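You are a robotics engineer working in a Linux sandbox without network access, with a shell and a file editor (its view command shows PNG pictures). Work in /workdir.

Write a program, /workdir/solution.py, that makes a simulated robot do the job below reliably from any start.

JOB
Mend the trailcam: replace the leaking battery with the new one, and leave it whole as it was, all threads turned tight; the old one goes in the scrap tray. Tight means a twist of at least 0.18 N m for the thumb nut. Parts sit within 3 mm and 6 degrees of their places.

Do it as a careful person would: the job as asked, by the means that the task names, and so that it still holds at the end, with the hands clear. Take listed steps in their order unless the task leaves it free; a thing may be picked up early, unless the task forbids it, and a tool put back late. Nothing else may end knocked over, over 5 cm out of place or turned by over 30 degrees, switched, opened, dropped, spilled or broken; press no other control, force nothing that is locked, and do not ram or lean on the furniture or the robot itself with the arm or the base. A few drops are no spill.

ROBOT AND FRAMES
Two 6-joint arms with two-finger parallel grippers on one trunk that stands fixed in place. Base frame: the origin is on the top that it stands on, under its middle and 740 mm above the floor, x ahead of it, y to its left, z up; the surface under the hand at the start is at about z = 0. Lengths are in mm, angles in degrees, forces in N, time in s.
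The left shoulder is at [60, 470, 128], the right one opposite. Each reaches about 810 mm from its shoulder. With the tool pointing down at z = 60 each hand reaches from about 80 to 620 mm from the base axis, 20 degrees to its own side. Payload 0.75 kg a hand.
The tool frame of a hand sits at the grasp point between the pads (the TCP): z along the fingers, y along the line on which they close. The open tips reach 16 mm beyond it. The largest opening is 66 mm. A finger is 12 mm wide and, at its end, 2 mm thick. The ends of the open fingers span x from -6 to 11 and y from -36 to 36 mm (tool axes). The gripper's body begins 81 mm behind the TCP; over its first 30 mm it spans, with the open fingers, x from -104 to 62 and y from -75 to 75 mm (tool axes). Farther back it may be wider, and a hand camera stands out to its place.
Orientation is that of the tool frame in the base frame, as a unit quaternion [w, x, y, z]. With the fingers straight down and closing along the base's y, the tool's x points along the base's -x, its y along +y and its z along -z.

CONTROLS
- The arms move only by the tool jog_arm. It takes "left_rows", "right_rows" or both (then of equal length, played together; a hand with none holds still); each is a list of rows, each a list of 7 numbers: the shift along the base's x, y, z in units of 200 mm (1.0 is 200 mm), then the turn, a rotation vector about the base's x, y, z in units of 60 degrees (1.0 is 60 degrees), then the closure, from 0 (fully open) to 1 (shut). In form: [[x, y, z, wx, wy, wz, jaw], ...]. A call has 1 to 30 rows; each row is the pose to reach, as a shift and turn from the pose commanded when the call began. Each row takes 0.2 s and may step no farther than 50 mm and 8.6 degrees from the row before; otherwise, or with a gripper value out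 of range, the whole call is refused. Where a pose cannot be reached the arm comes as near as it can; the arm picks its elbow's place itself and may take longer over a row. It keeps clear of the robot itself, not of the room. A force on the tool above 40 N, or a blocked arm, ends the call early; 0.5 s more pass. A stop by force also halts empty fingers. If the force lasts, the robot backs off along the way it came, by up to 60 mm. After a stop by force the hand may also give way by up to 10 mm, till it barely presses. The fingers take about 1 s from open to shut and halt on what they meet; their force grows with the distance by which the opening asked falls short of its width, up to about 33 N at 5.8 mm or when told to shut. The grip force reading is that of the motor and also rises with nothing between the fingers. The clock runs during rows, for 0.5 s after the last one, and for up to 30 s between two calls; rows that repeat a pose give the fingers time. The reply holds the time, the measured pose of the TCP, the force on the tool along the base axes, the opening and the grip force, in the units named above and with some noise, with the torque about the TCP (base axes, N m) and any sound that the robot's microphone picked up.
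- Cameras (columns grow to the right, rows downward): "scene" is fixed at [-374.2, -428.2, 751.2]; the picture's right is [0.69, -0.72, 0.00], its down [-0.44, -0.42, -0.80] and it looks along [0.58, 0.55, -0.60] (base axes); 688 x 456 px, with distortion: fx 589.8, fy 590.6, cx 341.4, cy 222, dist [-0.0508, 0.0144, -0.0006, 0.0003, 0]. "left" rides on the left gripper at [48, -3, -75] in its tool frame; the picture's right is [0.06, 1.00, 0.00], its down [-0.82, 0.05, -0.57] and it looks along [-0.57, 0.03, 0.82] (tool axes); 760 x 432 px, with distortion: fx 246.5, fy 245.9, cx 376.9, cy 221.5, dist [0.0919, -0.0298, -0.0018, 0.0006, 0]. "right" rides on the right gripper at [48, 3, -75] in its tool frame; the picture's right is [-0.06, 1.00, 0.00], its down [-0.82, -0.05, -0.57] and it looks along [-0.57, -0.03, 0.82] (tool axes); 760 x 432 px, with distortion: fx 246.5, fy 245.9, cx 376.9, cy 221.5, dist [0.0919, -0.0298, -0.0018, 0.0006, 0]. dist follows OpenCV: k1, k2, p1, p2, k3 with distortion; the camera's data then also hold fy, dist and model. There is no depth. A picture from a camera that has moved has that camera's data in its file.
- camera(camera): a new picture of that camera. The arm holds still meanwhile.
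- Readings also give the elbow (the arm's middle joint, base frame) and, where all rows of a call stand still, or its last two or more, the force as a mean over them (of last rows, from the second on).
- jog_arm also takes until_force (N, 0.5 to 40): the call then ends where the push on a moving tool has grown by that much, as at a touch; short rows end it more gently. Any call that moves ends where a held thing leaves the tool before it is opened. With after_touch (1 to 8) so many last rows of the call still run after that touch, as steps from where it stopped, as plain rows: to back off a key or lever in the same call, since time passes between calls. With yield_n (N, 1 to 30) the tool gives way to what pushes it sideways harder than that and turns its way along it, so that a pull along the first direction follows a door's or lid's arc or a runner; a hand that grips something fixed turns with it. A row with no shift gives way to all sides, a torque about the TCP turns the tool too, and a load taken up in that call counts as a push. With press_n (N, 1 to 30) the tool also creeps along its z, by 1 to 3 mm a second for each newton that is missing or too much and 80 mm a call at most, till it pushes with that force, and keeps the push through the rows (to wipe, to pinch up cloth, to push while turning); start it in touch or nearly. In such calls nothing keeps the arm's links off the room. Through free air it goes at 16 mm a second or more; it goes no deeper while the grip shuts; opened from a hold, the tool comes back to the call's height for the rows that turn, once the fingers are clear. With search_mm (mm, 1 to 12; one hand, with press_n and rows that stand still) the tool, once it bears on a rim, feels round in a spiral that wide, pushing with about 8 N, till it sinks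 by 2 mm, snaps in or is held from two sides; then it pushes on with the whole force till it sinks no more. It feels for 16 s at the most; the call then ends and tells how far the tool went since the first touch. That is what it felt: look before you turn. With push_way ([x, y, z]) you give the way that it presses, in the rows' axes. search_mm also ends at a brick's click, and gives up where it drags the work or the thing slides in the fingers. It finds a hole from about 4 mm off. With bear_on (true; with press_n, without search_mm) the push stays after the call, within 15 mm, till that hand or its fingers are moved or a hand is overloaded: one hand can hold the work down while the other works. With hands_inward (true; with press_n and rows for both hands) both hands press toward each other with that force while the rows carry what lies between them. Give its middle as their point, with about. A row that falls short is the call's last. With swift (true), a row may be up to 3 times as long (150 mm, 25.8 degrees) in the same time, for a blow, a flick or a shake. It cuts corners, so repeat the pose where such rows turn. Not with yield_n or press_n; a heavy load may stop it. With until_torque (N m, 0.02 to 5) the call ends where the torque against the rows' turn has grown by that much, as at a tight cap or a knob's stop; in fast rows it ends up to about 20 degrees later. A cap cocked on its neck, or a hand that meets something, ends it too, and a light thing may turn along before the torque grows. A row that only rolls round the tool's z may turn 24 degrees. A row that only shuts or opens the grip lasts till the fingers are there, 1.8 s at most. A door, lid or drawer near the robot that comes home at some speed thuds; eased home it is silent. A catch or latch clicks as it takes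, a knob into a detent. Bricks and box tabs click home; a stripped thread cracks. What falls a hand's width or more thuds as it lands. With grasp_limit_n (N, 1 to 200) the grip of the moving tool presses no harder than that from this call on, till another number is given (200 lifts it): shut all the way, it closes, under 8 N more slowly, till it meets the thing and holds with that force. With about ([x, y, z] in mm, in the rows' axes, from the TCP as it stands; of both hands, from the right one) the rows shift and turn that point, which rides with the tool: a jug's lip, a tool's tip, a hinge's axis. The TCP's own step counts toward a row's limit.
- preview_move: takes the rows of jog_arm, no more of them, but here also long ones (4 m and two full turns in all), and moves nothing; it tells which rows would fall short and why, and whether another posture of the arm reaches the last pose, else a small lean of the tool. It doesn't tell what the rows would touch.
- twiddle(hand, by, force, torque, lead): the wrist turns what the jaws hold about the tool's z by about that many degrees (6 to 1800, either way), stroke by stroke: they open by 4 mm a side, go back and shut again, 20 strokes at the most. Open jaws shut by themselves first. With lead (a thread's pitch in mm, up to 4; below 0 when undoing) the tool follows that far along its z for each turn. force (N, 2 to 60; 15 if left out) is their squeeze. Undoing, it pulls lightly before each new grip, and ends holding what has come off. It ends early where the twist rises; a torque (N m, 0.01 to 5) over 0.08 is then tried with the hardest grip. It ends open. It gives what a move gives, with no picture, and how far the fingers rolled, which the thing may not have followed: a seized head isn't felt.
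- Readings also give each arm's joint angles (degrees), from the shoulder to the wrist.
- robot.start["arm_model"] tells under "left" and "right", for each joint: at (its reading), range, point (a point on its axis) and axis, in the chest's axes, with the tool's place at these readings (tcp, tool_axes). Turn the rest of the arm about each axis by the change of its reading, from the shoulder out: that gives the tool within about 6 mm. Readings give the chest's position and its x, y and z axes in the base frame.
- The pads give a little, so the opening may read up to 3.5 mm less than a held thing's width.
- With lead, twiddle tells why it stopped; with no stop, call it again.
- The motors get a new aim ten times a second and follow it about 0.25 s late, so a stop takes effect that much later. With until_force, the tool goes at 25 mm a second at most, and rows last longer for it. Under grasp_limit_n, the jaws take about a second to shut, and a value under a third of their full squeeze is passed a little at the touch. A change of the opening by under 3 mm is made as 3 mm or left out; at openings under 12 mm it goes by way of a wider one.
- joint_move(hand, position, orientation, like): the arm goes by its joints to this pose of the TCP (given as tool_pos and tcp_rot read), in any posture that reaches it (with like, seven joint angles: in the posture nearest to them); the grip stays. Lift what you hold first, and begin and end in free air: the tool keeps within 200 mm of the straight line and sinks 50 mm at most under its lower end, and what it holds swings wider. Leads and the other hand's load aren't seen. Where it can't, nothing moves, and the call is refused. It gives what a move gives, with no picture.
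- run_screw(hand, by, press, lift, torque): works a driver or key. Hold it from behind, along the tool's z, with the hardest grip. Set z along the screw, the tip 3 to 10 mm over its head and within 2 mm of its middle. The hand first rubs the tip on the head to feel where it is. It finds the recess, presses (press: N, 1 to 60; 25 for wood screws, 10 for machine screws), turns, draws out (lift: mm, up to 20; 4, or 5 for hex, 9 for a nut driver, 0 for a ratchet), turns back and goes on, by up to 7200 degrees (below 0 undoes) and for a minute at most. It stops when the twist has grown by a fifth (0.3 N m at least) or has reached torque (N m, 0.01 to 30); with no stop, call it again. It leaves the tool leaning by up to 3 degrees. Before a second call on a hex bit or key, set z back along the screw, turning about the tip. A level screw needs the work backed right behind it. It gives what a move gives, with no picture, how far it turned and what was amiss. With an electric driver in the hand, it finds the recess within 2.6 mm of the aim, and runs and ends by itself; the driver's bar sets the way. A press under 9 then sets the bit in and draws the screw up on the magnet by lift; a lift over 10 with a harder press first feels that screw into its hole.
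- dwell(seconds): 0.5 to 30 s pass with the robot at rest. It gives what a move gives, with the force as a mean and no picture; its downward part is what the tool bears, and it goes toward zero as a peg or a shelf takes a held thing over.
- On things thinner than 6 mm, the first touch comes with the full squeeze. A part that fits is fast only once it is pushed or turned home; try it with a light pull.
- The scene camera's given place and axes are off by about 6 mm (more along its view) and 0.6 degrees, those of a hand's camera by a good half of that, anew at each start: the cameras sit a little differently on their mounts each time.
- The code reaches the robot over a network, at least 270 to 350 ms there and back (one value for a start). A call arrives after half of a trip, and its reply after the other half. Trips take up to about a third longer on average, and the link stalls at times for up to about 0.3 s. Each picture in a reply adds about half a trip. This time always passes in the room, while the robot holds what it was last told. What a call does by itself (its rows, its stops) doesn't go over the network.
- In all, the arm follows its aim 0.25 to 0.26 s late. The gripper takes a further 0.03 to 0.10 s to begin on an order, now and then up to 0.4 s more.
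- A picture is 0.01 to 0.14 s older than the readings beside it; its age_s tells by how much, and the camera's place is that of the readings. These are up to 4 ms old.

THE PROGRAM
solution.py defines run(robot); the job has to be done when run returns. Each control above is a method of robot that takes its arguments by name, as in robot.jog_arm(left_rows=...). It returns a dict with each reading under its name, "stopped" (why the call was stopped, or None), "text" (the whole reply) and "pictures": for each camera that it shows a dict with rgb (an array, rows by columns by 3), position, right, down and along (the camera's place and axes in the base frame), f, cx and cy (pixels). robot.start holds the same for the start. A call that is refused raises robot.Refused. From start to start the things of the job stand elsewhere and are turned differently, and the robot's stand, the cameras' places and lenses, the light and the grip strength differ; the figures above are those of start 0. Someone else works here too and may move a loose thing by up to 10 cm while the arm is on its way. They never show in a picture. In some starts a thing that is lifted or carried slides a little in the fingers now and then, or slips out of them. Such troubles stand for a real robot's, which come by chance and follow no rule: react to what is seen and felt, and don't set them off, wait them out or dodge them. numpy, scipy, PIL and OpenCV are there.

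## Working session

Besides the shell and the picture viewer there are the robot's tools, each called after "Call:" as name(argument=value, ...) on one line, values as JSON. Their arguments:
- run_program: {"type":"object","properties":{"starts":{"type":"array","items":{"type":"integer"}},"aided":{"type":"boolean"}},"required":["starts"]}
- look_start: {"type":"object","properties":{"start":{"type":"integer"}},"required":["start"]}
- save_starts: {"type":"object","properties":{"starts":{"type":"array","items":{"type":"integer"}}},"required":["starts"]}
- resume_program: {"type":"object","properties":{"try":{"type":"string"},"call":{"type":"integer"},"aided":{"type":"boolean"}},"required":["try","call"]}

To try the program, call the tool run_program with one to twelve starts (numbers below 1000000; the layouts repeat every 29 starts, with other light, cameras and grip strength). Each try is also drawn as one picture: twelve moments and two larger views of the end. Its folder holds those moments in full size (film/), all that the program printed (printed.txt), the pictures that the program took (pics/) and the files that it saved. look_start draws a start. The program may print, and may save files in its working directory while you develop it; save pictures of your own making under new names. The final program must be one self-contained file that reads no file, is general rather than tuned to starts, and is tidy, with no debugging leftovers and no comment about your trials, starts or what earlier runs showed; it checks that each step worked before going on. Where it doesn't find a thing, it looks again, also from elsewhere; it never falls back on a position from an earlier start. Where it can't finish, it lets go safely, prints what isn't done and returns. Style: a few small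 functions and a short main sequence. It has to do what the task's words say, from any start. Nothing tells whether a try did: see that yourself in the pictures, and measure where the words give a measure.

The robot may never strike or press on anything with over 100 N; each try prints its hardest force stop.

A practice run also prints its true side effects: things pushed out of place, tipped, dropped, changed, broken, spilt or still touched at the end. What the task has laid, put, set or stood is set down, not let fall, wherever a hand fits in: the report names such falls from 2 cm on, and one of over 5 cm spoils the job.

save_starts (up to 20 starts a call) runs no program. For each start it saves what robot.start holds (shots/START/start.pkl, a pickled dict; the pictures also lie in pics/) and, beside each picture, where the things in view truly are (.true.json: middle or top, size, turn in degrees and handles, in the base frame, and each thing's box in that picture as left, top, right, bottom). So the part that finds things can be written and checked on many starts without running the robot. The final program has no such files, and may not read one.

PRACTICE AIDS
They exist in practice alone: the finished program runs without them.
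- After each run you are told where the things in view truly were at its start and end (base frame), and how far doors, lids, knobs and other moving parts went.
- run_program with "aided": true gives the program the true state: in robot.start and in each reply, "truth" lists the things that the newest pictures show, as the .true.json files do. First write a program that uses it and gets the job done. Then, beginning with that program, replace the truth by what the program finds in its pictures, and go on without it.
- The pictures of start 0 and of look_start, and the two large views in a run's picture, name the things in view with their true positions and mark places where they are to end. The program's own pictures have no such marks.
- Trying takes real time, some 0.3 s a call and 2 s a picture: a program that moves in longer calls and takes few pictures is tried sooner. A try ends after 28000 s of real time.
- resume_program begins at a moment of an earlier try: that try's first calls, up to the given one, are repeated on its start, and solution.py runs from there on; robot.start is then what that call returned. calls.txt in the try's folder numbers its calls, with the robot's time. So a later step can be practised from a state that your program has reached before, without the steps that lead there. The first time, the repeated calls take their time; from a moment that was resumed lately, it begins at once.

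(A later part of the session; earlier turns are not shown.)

```bash
cd /workdir/dev; cat src/e_bench.py
```

```text
# ---------------------------------------------------------------- the bench: what stands where

ROBOT_FEET = [(0, 0, 80, 105), (0, 0, TRUNK_RADIUS, 270),  # x, y, radius, height
              *((60, y, radius, height) for y in (-470, 470) for radius, height in ((135, 30), (65, 270)))]
LOOKOUTS, LOOKOUT_HEIGHT = ((200, 110), (300, 200), (130, 260)), 325


def beyond(x, y, half_length, half_width):
    """Distance from a rectangle about the origin; below 0 inside it."""
    dx, dy = abs(x) - half_length, abs(y) - half_width
    return np.hypot(np.maximum(dx, 0), np.maximum(dy, 0)) + np.minimum(np.maximum(dx, dy), 0)


def distance(thing, pose, points):
    """Level distance of points from the thing's footprint."""
    x, y, _ = apply(inv(pose), points).T
    return np.hypot(x, y) - thing.width / 2 if thing.round else beyond(x, y, thing.length / 2, thing.width / 2)


def hand_room(grip, gap, obstacles):
    """Distance, across the fingers, from the hand at this pose to the nearest of these points."""
    x, y, z = apply(inv(grip), obstacles).T
    body, camera = beyond(x + 21, y, 83, 75)[z < -73], beyond(x - 48, y, 27, 26)[z < -56]
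    fingers = beyond(x, y, np.minimum(16 - 0.3 * z, 32), np.minimum(gap / 2 + 12 - 0.45 * z, 75))[z < TIP + 3]
    off_table = apply(grip, [(-104, 0, -81), (66, 0, -62)])[:, 2].min() > 15
    return np.r_[body, camera, fingers, 100 if off_table else -100].min()


def best_grip(arm, part, pose, hold, obstacles, least_room=-6, most_lean=0):
    """The part's pose, turned to suit the arm if it is round, and the hand's pose on it; None, None if there is none.

    hold is the part's pose in the hand. A hand that may lean from it may also take the part the other way round.
    """
    near, options = obstacles[norm((obstacles - pose[:3, 3])[:, :2]) < 260], []
    for yaw in range(0, 360, 10 if part.round else 180 if most_lean else 360):
        turned = pose @ upright(0, 0, 0, yaw)
        for lean in range(-most_lean, most_lean + 1, 15):
            grip = turned @ inv(hold) @ frame(Z * (12 - abs(lean) / 15), Y * lean) @ frame(-Z * 12)
            room = hand_room(grip, part.grip_width + 20, near)
            if room > least_room and arm.reaches(grip) and arm.reaches(raised(grip, 65)):
                *_, twist, _, roll = abs(arm.solve(grip))
                strain = 0.8 * abs(lean) + 0.05 * twist + (0.02 * roll if part.round else yaw / 15)
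                options.append((min(4 * room, room + 24, 44) - strain, turned if part.round else pose, grip))
    return max(options, key=itemgetter(0), default=[None] * 3)[1:]


class Bench:
    """The two arms, the nearer one first, and what is known of the things."""

    def __init__(self, robot):
        self.robot, self.arms = robot, [Arm(robot, 'left'), Arm(robot, 'right')]
        self.trailcam = Thing('trailcam', [block(136, 52, 0, 165)], 'green')
        self.tray = Thing('scrap tray', TRAY, 'red')
        self.nuts = [Part('thumb nut', NUT, 'grey', (x, 165), grip_height=21, entry=12, home=8.7)
                     for x in (STUD_X, -STUD_X)]
        self.cover = Part('cover', COVER, 'green', (0, 125), grip_height=35, entry=52, home=2.2)
        self.bar = Part('contact bar', BAR, 'red', (0, 147), grip_height=24, entry=30, home=8)
        self.cells = [Battery('battery', -30), Battery('leaking battery', 0), Battery('battery', 30)]
        self.new_cell = Battery('new battery', 0, grip_height=40, rise=None)
        self.parts = [*self.nuts, self.cover, self.bar, *self.cells, self.new_cell]
        self.bare = np.zeros(len(SQUARES), bool)

    def seat(self, part):
        return self.trailcam.pose @ part.place

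    def assembly(self):
        """The solids of the trailcam as it now is."""
        return BODY + [solid.at(raised(part.place, part.rise))
                       for part in self.parts if part.rise is not None for solid in part.solids]

    def standing(self, but):
        return [thing for thing in (self.trailcam, self.tray, *self.parts) if thing.pose is not None and thing is not but]

    def note_place(self, thing, pose):
        """Records where a thing stands; the table close round it hides nothing else."""
        thing.pose = pose
        self.bare |= distance(thing, pose, SQUARES) < 12 + thing.height / 5

    def free_squares(self, but):
        """The squares that were seen bare, and on which nothing is known to stand but this thing."""
        free = closed(self.bare.reshape(GRID.shape[:2]), 5) > 0
        free[[0, -1]] = free[:, [0, -1]] = False
        return np.all([free.ravel(), norm(SQUARES) > TRUNK_RADIUS]
                      + [distance(thing, thing.pose, SQUARES) > 3 for thing in self.standing(but)], axis=0)

    def heights(self, but):
        """How high things stand on each square. What is not known is taken to rise steeply, as the leaflet does."""
        taken = ~self.free_squares(but)
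        depth = cv2.dilate(np.float32(taken).reshape(GRID.shape[:2]), np.ones((25, 1)))
        for column in range(1, depth.shape[1]):
            depth[:, column] *= depth[:, column - 1] + 1
        heights = 25 + 11 * depth.ravel()
        for x, y, radius, height in ROBOT_FEET:
            heights[norm(SQUARES[:, :2] - (x, y)) < radius] = height
        for thing in self.standing(but):
            heights[distance(thing, thing.pose, SQUARES) <= 3] = 123 if thing is self.trailcam else thing.height
        return (heights * taken).reshape(GRID.shape[:2])

    def obstacles(self, but):
        """Points on the sides of all that stands on the table but this thing."""
        heights, points = self.heights(but), []
        for level in range(0, 270, 30):
            rim = (heights > level) > cv2.erode(np.uint8(heights > level), None)
            points.append(GRID[rim] + np.outer(np.minimum(heights[rim], level + 30), Z))
        upper = [solid.samples[::4, 0] for solid in self.assembly()[len(BODY):]]
        studs = drum(3, 150, STUD_TOP, [(-STUD_X, 0), (STUD_X, 0)]).corners
        return np.vstack(points + [apply(self.trailcam.pose, np.vstack(upper + [studs]))])

    def free_spot(self, giver, taker):
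        """A pose on the bare table, near the trailcam, where the giver can stand its load and the taker get at it."""
        part, spots = giver.load, []
        obstacles = self.obstacles(part)
        for at in SQUARES[self.free_squares(part) & (SQUARES[:, :2] % 18 == 0).all(1) & (SQUARES[:, 0] > 40)]:
            reach = {arm: norm((at - arm.shoulder[:3, 3])[:2]) for arm in self.arms}
            if 200 < reach[giver] < 550 and 200 < reach[taker] < 640:
                near = obstacles[norm((obstacles - at)[:, :2]) < 200]
                far = 0.5 * norm(at - self.trailcam.pose[:3, 3]) + 2 * max(reach[giver], reach[taker], 440)
                shared = max(reach.values()) < 620  # kept for passing things from hand to hand
                for pose in (upright(*at, yaw) for yaw in range(0, 1 if part.round else 360, 30)):
                    gaps = distance(part, pose, near)
                    gap, to_tall = np.r_[gaps, 60].min(), np.r_[gaps[near[:, 2] > 100], 130].min()
                    if gap > 25 and (part.round or abs(taker.solve(pose @ part.grip)[5]) < 110):
                        spots.append((far + 250 * shared - 4 * gap - 2 * to_tall, pose))
        for room, lean in ((25, 0), (10, 0), (10, 30), (0, 30)):
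            for _, pose in sorted(spots, key=itemgetter(0))[:500]:
                if best_grip(taker, part, pose, inv(part.grip), obstacles, room, lean)[0] is not None:
                    pose, _ = best_grip(giver, part, pose, giver.hold, obstacles, room)
                    if pose is not None:
                        return pose
        raise Failed(f'there is no free place for the {part.name}')

    def use(self, arm):
        """Makes this arm the one at work, with the other out of its way."""
        if arm is not self.arm:
            withdraw(self.arm)
        self.arm = arm
        if not arm.calibrated:
            survey(self, arm)
        return arm


def withdraw(arm):
    arm.travel(arm.drawn_in(raised(arm.pose, LOOKOUT_HEIGHT - arm.pose[2, 3])))
    arm.move(arm.facing((270, 420 * arm.outward, LOOKOUT_HEIGHT), 0))


# ---------------------------------------------------------------- finding things

def look_round(arm, x, y):
    """Pictures to all sides from above this place."""
    views = []
    if not arm.load:
        arm.open()
    for roll in (-144, -72, 0, 72, 144):
        arm.travel(arm.drawn_in(arm.facing((max(x, 130), y, LOOKOUT_HEIGHT), roll)))
        views.append(arm.look())
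    return views


def look_at(arm, point):
    """Pictures from all sides of what stands under this point, taken one by one."""
    for roll in (140, 80, 25, -25, -80, -140):
        arm.travel(arm.drawn_in(arm.facing(point, roll) @ frame(X * 60, Y * 4 * np.sign(roll))))
        yield arm.look()


def lock_on(bench, arm, views, solids):
    """Gives the arm its first fix on the trailcam, by the sighting that the pictures bear out best."""
    def fix(sighting):
        _, pose, first = sighting
        known = pose if bench.trailcam.pose is None else bench.trailcam.pose
        arm.forget_errors()
        arm.errors[:3] = (known - pose)[:3, 3]
        if norm(arm.errors[:3]) < 90 and arm.register(first, solids, known):
            return sum(arm.register(view, solids, known) for view in views), known
        arm.forget_errors()
        return 0, None
    shape = Thing('trailcam', [block(136, 52, 0, 125 if bench.cover.rise is None else 165)], 'green')
    seen = sorted([(*sighting, view) for view in views for sighting in sightings(view, shape)], key=itemgetter(0))
    return fix(max(seen[-5:], key=lambda sighting: fix(sighting)[0]))[1] if seen else None


def survey(bench, arm):
    """Finds the trailcam, learns the arm's errors from it, and notes the bare table, the tray and the new battery."""
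    solids = bench.assembly()
    arm.forget_errors()
    arm.open()
    mounted = arm.find_mount()
    for x, y in LOOKOUTS:
        views = look_round(arm, x, y * arm.outward)
        mounted = arm.find_mount() or mounted
        pose = lock_on(bench, arm, views, solids) if mounted else None
        if pose is not None:
            break
    else:
        raise Failed('the trailcam was not found')
    misfits = []
    for view in look_at(arm, apply(pose, Z * 220)):
        views.append(view)
        if not arm.register(view, solids, pose):
            misfits.append(view)
    if sum(not arm.register(view, solids, pose) for view in misfits) > 1:
        raise Mishap('the pictures of the trailcam disagree')
    arm.calibrated = True
    if bench.trailcam.pose is None:
        bench.note_place(bench.trailcam, arm.anchor() @ pose)
    for view in views:
        view.pose = arm.camera(arm.errors, view.joints)
        bench.bare |= view.shows('table', SQUARES)
    for thing in (bench.tray, bench.new_cell):
        if thing.pose is None and bench.cover.rise == 0 and bench.new_cell.rise is None:
            spot(bench, thing, views)


def in_sight(bench, thing, pose, eye):
    """Whether the line of sight to the thing's top is clear of the others that could be taken for it."""
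    top = apply(pose, Z * thing.height)
    for other in bench.standing(thing):
        line = np.linspace(top, eye + (top - eye) * (eye[2] - other.height) / (eye[2] - top[2]), 9)
        if thing.colour in (other.colour, 'label') and distance(other, other.pose, line).min() < 5:
            return False
    return True


def best_sighting(bench, thing, views, least=0.5):
    """Merit and pose of the likeliest place of the thing in these pictures; None for the pose if there is none."""
    where, found = thing.pose is None or bench.free_squares(thing), [(-1, None)]
    for view in views:
        for _, pose in sightings(view, thing, where):
            score = np.mean(sorted(other.likeness(thing, pose) for other in views)[-2:])
            on_plate = distance(bench.trailcam, bench.trailcam.pose, pose[:3, 3]) < 19
            if score > least and not on_plate and in_sight(bench, thing, pose, view.pose[:3, 3]):
                last = view.pose if thing.pose is None else thing.pose
                found.append((score - norm((pose - last)[:2, 3]) / 1000, pose))
    return max(found, key=itemgetter(0))


def spot(bench, thing, views):
    """Notes where these pictures show the thing. Returns whether they do."""
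    _, pose = best_sighting(bench, thing, views)
    if pose is not None:
        reversed_ = thing.pose is not None and pose[:3, 0] @ thing.pose[:3, 0] < 0
        bench.note_place(thing, pose @ upright(0, 0, 0, 180 * reversed_))
    return pose is not None


def spot_battery(bench, cell, views):
    """As spot, for a battery that may have fallen over: notes whether it lies, and which way its dark minus end points."""
    def merit(lying):
        cell.regard_as(lying)
        return best_sighting(bench, cell, views, 0.65 if lying else 0.5)[0]
    cell.regard_as(lying=max((False, True), key=merit))
    seen, end = spot(bench, cell, views), block(5, 16, 20, 22).samples[:, 0] + X * 18
    cell.pose = min(cell.pose, cell.pose @ upright(0, 0, 0, 180),
                    key=lambda pose: sum(view.likeness(cell, pose) * view.tone(apply(pose, end))[0] for view in views))
    return seen


def search(bench, thing):
    """Looks for a thing from above where it was, then from elsewhere."""
    arms = [bench.arm] if bench.arm.load else bench.arms
    last = [] if thing.pose is None else [(bench.arm, *thing.pose[:2, 3])]
    for arm, x, y in last + [(arm, x, y * arm.outward) for arm in arms for x, y in LOOKOUTS]:
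        views = look_round(bench.use(arm), x, y)
        if (spot_battery if last and isinstance(thing, Battery) else spot)(bench, thing, views):
            return
    raise Failed(f'the {thing.name} was not found')


def hover(bench, arm, thing):
    """Brings the hand over a thing on the table, following it if it has been moved.

    Returns the poses of part and hand for taking it, or for setting the load on it; None, None if this arm can't.
    """
    for _ in range(6):
        part, hold, lean = (arm.load, arm.hold, 0) if arm.load else (thing, inv(thing.grip), 30)
        viewpoint = frame((-10, 0, -170) if arm.load else (20 * (part.length > 100), 0, -100))
        pose, grip = best_grip(bench.use(arm), part, thing.pose, hold, bench.obstacles(thing), most_lean=lean)
        if pose is None:
            return None, None
        arm.travel(arm.drawn_in(grip @ viewpoint))
        view = arm.look()
        if not spot(bench, thing, [view]):
            search(bench, thing)
        elif norm((thing.pose - pose)[:2, 3]) < 12 and (part.round or norm(turn_between(thing.pose, pose)) < 10):
            exact = measure(view, thing, thing.pose, [5, 4, 0.5, 0.3, 0.3, 0.01 if thing.round else 4])
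            exact = upright(*exact[:3, 3], heading((pose if part.round else exact)[:, 0]))
            return exact, exact @ inv(pose) @ grip
    raise Failed(f'the {thing.name} was not found')


def check_leak(bench):
    """Makes sure that the crusted, greenish battery is the middle one, which stands plus end up like the new one."""
    arm = bench.use(bench.arms[0])
    for yaw in (90, 0, -90):
        arm.travel(arm.drawn_in(bench.trailcam.pose @ upright(0, 0, 215, yaw) @ DOWN))
        view = arm.look()
        tops = np.array([view.tone(apply(bench.seat(cell), drum(8, 47, 48).corners)) for cell in bench.cells])
        one, middle, other = np.log(tops + 6) @ (-0.5, 1, -0.5)
        if middle > max(one, other) + 0.025:
            return
    raise Failed('the middle battery does not seem to be the leaking one')
```

```bash
cd /workdir/dev; cat src/f_job.py; cat wrap.py build.sh mkres.sh sub.py
```

```text
# ---------------------------------------------------------------- taking and putting

def over(part, grip):
    """The hand's pose drawn back from this grip till the fingertips are clear of the part."""
    return grip @ frame(Z * (part.grip_height - part.height - TIP - 7))


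def close_on(arm, part, force=200):
    """Shuts the fingers on the part; a little higher if they meet something wider."""
    for _ in range(3):
        gap = arm.shut(force)
        if gap < part.grip_width + 1.5:
            break
        arm.open(part.grip_width + 14)
        arm.move(raised(arm.pose, 1.5))
    if not -4 < gap - part.grip_width < 1.5:
        raise Mishap('the fingers did not close on it')


def grasp(arm, part, grip):
    """From over the part: brings the open fingers down round it and shuts them."""
    arm.open(part.grip_width + 20)
    goal = frame((grip - over(part, grip))[:3, 3]) @ arm.settle(over(part, grip), within=1.2)
    for _ in range(2):
        arm.move(goal, 6)
        if (arm.pose - grip)[2, 3] < 5.5:
            arm.settle(grip, within=0.8)
            return close_on(arm, part)
    raise Mishap('the fingers came down on something')


def lift(arm, part, pose, by):
    """Lifts the gripped part, which is at this pose."""
    arm.load, arm.hold = part, inv(arm.pose) @ pose
    part.pose = part.rise = None
    arm.move(raised(arm.pose, by), 4, 0)


def check_hold(arm):
    """Measures how the load now lies in the fingers."""
    if not arm.holding:
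        raise Mishap('it slipped out of the fingers')
    view = arm.look()
    tool = view.pose @ inv(frame(arm.errors[12:15], arm.errors[15:18]) @ arm.mount)
    tilt = 1.5 if arm.hold[2, 2] < -0.99 else 0.2  # the camera of a leaning hand cannot tell the tilt
    arm.hold = inv(tool) @ measure(view, arm.load, tool @ arm.hold, [1.5, 0.5, 3, 0.5, tilt, 0.5], (0, 4, 8))


def let_go(arm, part, play=14):
    """Opens the fingers and lifts them clear of the part."""
    arm.load = None
    arm.open(part.grip_width + play)
    arm.move(raised(arm.pose, part.height - part.grip_height + TIP + 10), 6)


def pick_up(bench, part, arms):
    """Picks the part up from the table with the first of these arms that can get at it, and returns that arm."""
    for arm in arms:
        bench.use(arm).open()
        pose, grip = hover(bench, arm, part)
        if pose is not None:
            arm.move(over(part, grip), 20)
            if arm.look().likeness(part, pose) < 0.2:
                raise Mishap('it has been moved')
            grasp(arm, part, grip)
            lift(arm, part, pose, 40)
            check_hold(arm)
            return arm
    raise Failed(f'no hand can get at the {part.name}')


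def take(bench, part):
    """Gets the part, from wherever it is, into the proper grip of the nearer arm, and returns that arm."""
    nearer = bench.arms[0]
    if part.rise is not None:
        take_off(bench, bench.use(nearer), part)
        return nearer
    above = apply(part.pose, Z * (part.grip_height + 65))
    arm = pick_up(bench, part, sorted(bench.arms, key=lambda arm: not arm.reaches(arm.facing(above, 0))))
    for _ in range(5):
        proper = norm(turn_between(part.grip, inv(arm.hold))) < 8
        if proper and part.lying:
            part.regard_as(lying=False)
            arm.hold = arm.hold @ part.FALLEN
        elif proper and arm is nearer:
            return arm
        arm = hand_over(bench, arm, nearer)
    raise Mishap('no proper grip was got')


def take_off(bench, arm, part):
    """Lifts the part off the trailcam."""
    if part in bench.nuts:
        pose = unscrew(bench, arm, part)
    else:
        pose = raised(bench.seat(part), part.rise)
        arm.travel(over(part, pose @ part.grip))
        grasp(arm, part, pose @ part.grip)
    lift(arm, part, pose, part.entry - part.rise + 8)


def set_down(bench, arm, pose):
    """Stands the load at this pose, feeling for what bears it."""
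    part = arm.load
    arm.travel(raised(pose @ inv(arm.hold), 40))
    check_hold(arm)
    goal = pose @ inv(arm.hold)
    arm.move(raised(goal, 12), 8)
    arm.lower(goal, 8)
    arm.move(arm.pose, press=0)
    there = arm.pose @ arm.hold
    bench.note_place(part, upright(*there[:3, 3], heading(there[:, 0])))
    let_go(arm, part)


def hand_over(bench, giver, taker):
    """Gets the load into a fresh grip of the taker by way of the table."""
    part = giver.load
    set_down(bench, giver, bench.free_spot(giver, taker))
    return pick_up(bench, part, [taker])


def insert(arm, seat):
    """Lowers the load onto its seat. Where it is held up, it is lifted a little and tried at the likeliest place left."""
    part = arm.load
    arm.travel(raised(seat @ part.grip, part.entry + 14))
    check_hold(arm)
    offsets = np.stack(np.meshgrid(*[np.arange(-5, 5.1, 0.2)] * 2, 0), -1).reshape(-1, 3)
    chance, left = 1 / (1 + norm(offsets / (1.5, 1, 1)) ** 3), part.entry + 1
    for _ in range(20):
        offset, before = offsets[chance.argmax()], left
        goal = arm.settle(seat @ frame(offset + Z * (left + 3)) @ inv(arm.hold), part.grip_height)
        left = arm.lower(raised(goal, -left - 3), 9)
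        if left < part.home:
            return
        reached = (inv(seat) @ arm.pose @ arm.hold)[:3, 3] * (1, 1, 0)
        for tried in (offset, reached):
            chance *= 1 - 0.7 * np.exp(-norm(offsets - tried) ** 2 / 0.8)
        if left < before - 4:
            chance /= 1 + norm((offsets - reached) / 1.8) ** 4
        arm.move(raised(arm.pose, 3), 3, 0)
    raise Mishap('it does not go in')


def touch(bench, arm, part, start=0):
    """Feels with the shut fingertips, from so far above, for the part's top. Returns its height over its place."""
    top = raised(bench.seat(part), part.height + TIP) @ DOWN
    arm.travel(raised(top, start + 12))
    arm.shut()
    left = arm.lower(raised(arm.settle(raised(top, start + 7), within=1.5), -start - 7), 11)
    arm.move(raised(top, left + 15), 8, 0)
    return left


def feel(bench, arm, part, start=0):
    """Notes by touch whether and how high the part sits on its place."""
    height = touch(bench, arm, part, start)
    part.rise = None if height < -3.5 else 0 if height < 2.3 else height


# ---------------------------------------------------------------- threads

PITCH, THREAD_LENGTH, STROKE = 1.0, 6.0, 300
TWIST_AIM, TWIST_LEAST = 0.29, 0.23  # N m; the job asks for 0.18


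def nut_pose(bench, arm, nut, rise, roll):
    """The nut's pose on its stud, turned to suit a wrist at this roll."""
    return arm.facing(apply(bench.seat(nut), Z * rise), roll) @ DOWN


def comes_up(arm):
    """Whether what the hand holds follows a light pull."""
    held = arm.pose
    arm.move(raised(held, 3), press=-6)
    free = (arm.pose - held)[2, 3] > 2.2
    arm.move(arm.pose if free else held, press=0)
    return free


def regrip(arm, nut, pose, force=200):
    arm.open(nut.width + 12)
    arm.roll(arm.solve(pose @ nut.grip)[5] - arm.joints[5])
    arm.settle(pose @ nut.grip, within=0.8)
    close_on(arm, nut, force)


def unscrew(bench, arm, nut):
    """Turns the nut off its thread, stroke by stroke. Returns its pose in the hand."""
    pose = nut_pose(bench, arm, nut, nut.rise, STROKE / 2)
    arm.travel(over(nut, pose @ nut.grip))
    grasp(arm, nut, pose @ nut.grip)
    for _ in range(16):
        hold = inv(arm.pose) @ pose
        arm.roll(-STROKE)
        nut.rise = min(nut.rise + PITCH * STROKE / 360, THREAD_LENGTH)
        if comes_up(arm):
            return arm.pose @ hold
        pose = nut_pose(bench, arm, nut, nut.rise, STROKE / 2)
        regrip(arm, nut, pose)
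    raise Mishap('it does not come off')


def tighten(arm, friction):
    """Turns the gripped nut on in small steps up to the twist aimed at. Returns the greatest twist that it bore."""
    twist = 0
    for step in range(45):
        arm.roll(1.5, rest=6)
        twist = max(twist, arm.read('ft_torque')[2] - friction)
        if twist > TWIST_AIM or (step > 5 and twist < 0.07):
            break
    return twist


def screw_on(bench, arm, nut):
    """Runs the nut, which the hand holds on its stud, down with a light grip, and then tightens it."""
    arm.move(arm.pose, press=4)
    arm.roll(STROKE, rest=6, until_torque=0.14)
    friction = [arm.read('ft_torque')[2]]
    if comes_up(arm):
        raise Mishap('it did not catch its thread')
    arm.load, nut.rise = None, THREAD_LENGTH - PITCH
    for stroke in range(14):
        regrip(arm, nut, nut_pose(bench, arm, nut, max(nut.rise, 1), -STROKE / 2), 20)
        seated = arm.roll(STROKE, rest=6, until_torque=0.14)
        friction.append(arm.read('ft_torque')[2])
        nut.rise = max(nut.rise - PITCH * STROKE / 360, 0)
        if seated or stroke > 8:
            let_go(arm, nut, 20)
            arm.reset_aim()
            grasp(arm, nut, nut_pose(bench, arm, nut, nut.rise, -60) @ nut.grip)
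            if tighten(arm, max(np.median(friction), 0)) > TWIST_LEAST:
                return let_go(arm, nut)
    raise Mishap('it does not get tight')


# ---------------------------------------------------------------- the job

def prepare(bench, _):
    """Finds the things, gives the work to the arm that is nearer to the trailcam, and has it feel the cover's height."""
    for arm in bench.arms:
        arm.reset_aim()
    withdraw(bench.arms[1])
    bench.use(bench.arms[0])
    for thing in (bench.tray, bench.new_cell):
        if thing.pose is None:
            search(bench, thing)
    pose = bench.trailcam.pose
    bench.arms.sort(key=lambda arm: norm((arm.shoulder - pose)[:2, 3]))
    if pose[:3, 0] @ (bench.arms[0].shoulder - pose)[:3, 3] < 0:
        bench.trailcam.pose = pose @ upright(0, 0, 0, 180)
    arm = bench.use(bench.arms[0])
    arm.correct_height(touch(bench, arm, bench.cover))


def remove(bench, part):
    if part.rise is None:
        return search(bench, part)
    arm = take(bench, part)
    set_down(bench, arm, bench.free_spot(arm, arm))


def scrap(bench, cell):
    if cell.rise == 0:
        check_leak(bench)
    arm = take(bench, cell)
    pose, _ = hover(bench, arm, bench.tray)
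    if pose is None:
        arm = hand_over(bench, arm, bench.arms[arm is bench.arms[0]])
        pose, _ = hover(bench, arm, bench.tray)
    if pose is None:
        raise Failed('no hand can get at the scrap tray')
    set_down(bench, arm, raised(pose, TRAY_FLOOR))
    arm.open()
    arm.travel(arm.drawn_in(raised(arm.pose, 75) @ frame(X * 20)))
    stands, cell.pose = cell.pose, None
    if not spot(bench, bench.tray, [arm.look()]):
        search(bench, bench.tray)
    cell.pose = stands
    if distance(bench.tray, bench.tray.pose, stands[:3, 3]) > -cell.width / 2:
        raise Mishap('it is not in the tray')


def fit(bench, part):
    arm = take(bench, part)
    if part in bench.nuts:
        insert(arm, nut_pose(bench, arm, part, 0, -STROKE / 2))
        screw_on(bench, arm, part)
    else:
        insert(arm, bench.seat(part))
        arm.move(arm.pose, press=0)
        part.rise = 0
        let_go(arm, part, 4 if part.round else 14)  # rails run close beside the batteries
    feel(bench, arm, part)
    if part.rise != 0:
        raise Mishap('it does not sit in its place')


def retrieve(bench, arm, part):
    """Finds a part that was lost over the trailcam. If it hangs there askew, lifts it off."""
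    seat = bench.seat(part)
    arm.open()
    views = list(look_at(arm, np.r_[seat[:2, 3], 245]))
    pose = locate(views, part, seat, [solid.at(bench.trailcam.pose) for solid in bench.assembly()])
    if pose is None or (pose[2, 2] > 0.995 and norm((pose - seat)[:2, 3]) < 3):
        feel(bench, arm, part, part.entry)
        if part.rise is None:
            return search(bench, part)
        part.pose = None
        return
    obstacles = bench.obstacles(part)
    pose, grip = best_grip(arm, part, pose, inv(part.grip), obstacles[distance(part, pose, obstacles) > 0], -12, 60)
    if pose is None:
        raise Failed(f'no hand can get at the {part.name}')
    arm.travel(over(part, grip) @ frame(-Z * 15))
    grasp(arm, part, grip)
    lift(arm, part, pose, 45)


def recover(bench):
    """After a mishap: lifts the hand clear, and stands what it holds or has left askew on the table."""
    arm = bench.arm
    if not arm.holding:
        if arm.load:
            last = arm.pose @ arm.hold
            arm.load.pose, arm.load = upright(*last[:2, 3], 0, heading(last[:, 0])), None
        arm.open(arm.read('finger_gap') + 5)
    arm.move(arm.drawn_in(raised(arm.pose, 60)), 4, 0)
    arm.reset_aim()
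    for part in bench.standing(bench.trailcam):
        if distance(bench.trailcam, bench.trailcam.pose, part.pose[:3, 3]) < 0:
            retrieve(bench, arm, part)
    if arm.load:
        set_down(bench, arm, bench.free_spot(arm, arm))


def attempt(bench, step, part):
    """Does a step, beginning it anew after a mishap."""
    for tried in range(5):
        try:
            if tried:
                recover(bench)
                if isinstance(part, Battery) and part.pose is not None:
                    search(bench, part)
            return step(bench, part)
        except (Mishap, bench.robot.Refused) as mishap:
            print(f'{step.__name__} {part.name}: {mishap}')
    raise Failed(f'the {part.name} could not be handled')


def stand_clear(bench):
    """Lets go of what is still held, on the table if that can be done, and takes the hand away."""
    try:
        if bench.arm.load:
            recover(bench)
    except (Failed, bench.robot.Refused) as trouble:
        print(f'Could not set the part down: {trouble}')
    bench.arm.open(bench.arm.read('finger_gap') + 5)
    withdraw(bench.arm)


def run(robot):
    bench = Bench(robot)
    outer = [*bench.nuts, bench.cover, bench.bar]
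    steps = [(prepare, bench.trailcam), *((remove, part) for part in outer),
             (scrap, bench.cells[1]), (fit, bench.new_cell), *((fit, part) for part in reversed(outer))]
    try:
        while steps:
            attempt(bench, *steps[0])
            steps.pop(0)
        print('The trailcam is mended.')
    except Failed as trouble:
        print(f'Stopped, as {trouble}. Not done:', ', '.join(f'{step.__name__} {part.name}' for step, part in steps))
    stand_clear(bench)


# ================================================================ DEV LOGGING (not in the final file)
import pickle as _pk, traceback as _tb, time as _time, sys as _sys
_LOG, _OUT, _N = [], [], [0]
np.set_printoptions(precision=2, suppress=True, linewidth=200)
def dbg(*a): _OUT.append('      # ' + ' '.join(map(str, a)))
def P(T): return None if T is None else f'{T[:3,3].round(1)} yaw {heading(T[:3,0]):.1f} z {T[:3,2].round(3)}'
class _Robot:
    def __init__(s, r):
        s.r = r; s.start = r.start; s.Refused = r.Refused; s.tr = {}; s.old = []
        if '_REPLAY' in globals():
            s.old = _pk.load(open(f'/workdir/runs/{_REPLAY[0]}/log.pkl', 'rb'))[0][:_REPLAY[1] + 1]; s.start = s.old.pop(0)[4]
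        _LOG.append((0, 'start', 'start', {}, {k: v for k, v in s.start.items() if k != 'pictures'}))
    def _do(s, name, tag, kw):
        if not s.old: return getattr(s.r, name)(**kw)
        n, t, nm, k, r = s.old.pop(0)
        if nm != name or t.split('/')[-1] != tag.split('/')[-1]: raise RuntimeError(f'replay diverged at {n}: {t} {nm} vs {tag} {name}')
        for p in (r.get('pictures') or {}).values(): p['rgb'] = cv2.imdecode(p['rgb'], 1)
        return r
    def __getattr__(s, name):
        def call(**kw):
            f = _sys._getframe(1); st = []
            while f and f.f_code.co_name not in ('run',):
                if not f.f_code.co_name.startswith(('_', '<', 'send', 'attempt')): st.append(f.f_code.co_name)
                f = f.f_back
            tag = '/'.join(st[::-1][-5:])
            try: r = s._do(name, tag, kw)
            except s.Refused as e:
                _OUT.append(f'REFUSED {tag} {name} {e} {str(kw)[:600]}'); raise
            _N[0] += 1
            side = kw.get('hand') or kw.get('camera') or ('left' if 'left_rows' in kw else 'right')
            _LOG.append((_N[0], tag, name, kw, {k: v for k, v in r.items() if k != 'pictures' or name == 'camera'}))
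            if name == 'camera': _OUT.append(f'{_N[0]} {tag} PICTURE {side}')
            else:
                g = lambda k: r[f'{side}_{k}']
                extra = {k: v for k, v in r.items() if not k.startswith(('left', 'right', 'chest')) and k not in ('text', 'pictures', 'truth', 'time') and v}
                _OUT.append(f"{_N[0]} {tag} t={r['time']} {side[0]} p={g('tool_pos')} j7={g('joint angles')[6]} F={g('contact_force')} Tz={g('ft_torque')[2]} gap={g('finger_gap')}/{g('grip_force')} {extra or ''}")
            now = {(t['name'], str(t.get('centre', t.get('top'))), t.get('yaw'), t.get('tilt')) for t in r.get('truth') or []}
            for k in sorted(now - set(s.tr), key=str): _OUT.append(f'      T {k}')
            s.tr.update(dict.fromkeys(now))
            return r
        return call
def _spy(owner, name, say):
    old = getattr(owner, name) if not isinstance(owner, dict) else owner[name]
    def _new(*a, **k):
        r = old(*a, **k); t = say(r, *a, **k)
        if t is not None: dbg(name, t)
        return r
    owner.__setitem__(name, _new) if isinstance(owner, dict) else setattr(owner, name, _new)
_FITS, _CAL = [], []
def _fit(r, view, outline, to_camera, *a, **k):
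    if 'spans' in k: return
    T = to_camera(r[1]); e = outline(T); _FITS.append((getattr(view, 'n', _N[0]), r[0], view.pixels(apply(T, e[:, 0])).astype(np.float32), T))
    if hasattr(view, 'n'): return f'share {r[0]:.2f} n {len(e)}' + (f' x {r[1]}' if len(r[1]) < 10 else '')
def _look(v, arm): v.n = _N[0]; _CAL.append((v.n, arm.side, arm.errors.copy(), arm.doubt.copy(), arm.mount.copy(), v.pose.copy(), np.packbits(v.clear), None if arm.hold is None else arm.hold.copy()))
_spy(View, 'fit', _fit); _spy(Arm, 'look', _look)
_spy(Arm, 'register', lambda r, arm, *a: f'{r} {arm.errors[:18]}')
_spy(Arm, 'move', lambda r, arm, goal, pace=0, press=None: f'to {goal[:3,3].round(1)} err {(arm.pose - goal)[:3,3].round(1)} dq {arm.joints - arm.solve(goal)} press {press and round(press,1)}')
_spy(Arm, 'settle', lambda r, arm, *a, **k: f'bias {arm.bias} slack {arm.slack}')
_spy(Arm, 'lower', lambda r, *a, **k: f'left {r:.1f}')
_spy(globals(), 'sightings', lambda r, v, t, *a, **k: f'{t.name} ' + '; '.join(f'{s:.2f} {p[:2,3].round(0)} {heading(p[:3,0]):.0f}' for s, p in r[:3]))
_spy(globals(), 'spot', lambda r, b, t, v: f'{t.name} {r} {P(t.pose)}')
_spy(globals(), 'hover', lambda r, b, a, t: f'{a.side} {t.name} {P(r[0])} grip {P(r[1])}')
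_spy(globals(), 'feel', lambda r, b, a, t, *k: f'{t.name} rise {t.rise}')
_spy(globals(), 'tighten', lambda r, a, f: f'twist {r:.2f} friction {f:.2f}')
_spy(globals(), 'check_hold', lambda r, a: f'{a.load.name} {(a.load.grip @ a.hold)[:3, 3]} {turn_between(np.eye(4), a.load.grip @ a.hold)}')
_spy(globals(), 'survey', lambda r, b, a: f'{a.side} {P(b.trailcam.pose)} {a.errors[:18]}')
_spy(View, 'likeness', lambda r, v, t, p: f'{t.name} {r:.2f}' if _sys._getframe(2).f_code.co_name == 'pick_up' else None)
_spy(globals(), 'locate', lambda r, v, p, s, o: f'{p.name} {P(r)} rel {None if r is None else P(inv(s) @ r)}')
_spy(globals(), 'best_grip', lambda r, a, *b, **k: f'{P(r[1])} {None if r[1] is None else a.solve(r[1])}' if _sys._getframe(2).f_code.co_name == 'retrieve' else None)
_spy(globals(), 'best_sighting', lambda r, b, t, *v: f'{t.name} {t.colour} {r[0]:.2f} {P(r[1])}')
def print(*a): _OUT.append('PRINT ' + ' '.join(map(str, a))); _sys.stdout.write(' '.join(map(str, a)) + '\n')
_run = run
def run(robot):
    t = _time.process_time()
    try: _run(_Robot(robot))
    except Exception: print(_tb.format_exc()[-900:])
    finally:
        _OUT.append(f'cpu {_time.process_time() - t:.1f}')
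        open('out.txt', 'w').write('\n'.join(_OUT) + '\n')
        for e in _LOG:
            for p in (e[4].get('pictures') or {}).values(): p['rgb'] = cv2.imencode('.png', np.asarray(p['rgb'], np.uint8))[1]
        _pk.dump((_LOG, _FITS, _CAL), open('log.pkl', 'wb'))
#!/bin/sh
# build.sh [final]
cd /workdir/dev
if [ "$1" = final ]; then cat src/*.py > ../solution.py; else cat src/*.py $1 wrap.py > ../solution.py; fi
cd .. && python3 -c "import solution" && wc -l solution.py
#!/bin/sh
# mkres.sh RUN CALL [extra.py]
cd /workdir/dev; { [ -n "$3" ] && cat $3; printf "\n_REPLAY = ('$1', $2)\n"; } > /tmp/res.py; ./build.sh /tmp/res.py
def sub(p,a,b):
    p='/workdir/dev/'+p; s=open(p).read(); assert a in s,a; open(p,'w').write(s.replace(a,b))
def cut(f,a,b,new):
    s=open(f).read(); i=s.index(a); j=s.index(b,i); open(f,'w').write(s[:i]+new+s[j:])
G='src/a_geom.py'; V='src/b_vision.py'; A='src/d_arm.py'; B='src/e_bench.py'; J='src/f_job.py'; C='src/c_things.py'
```

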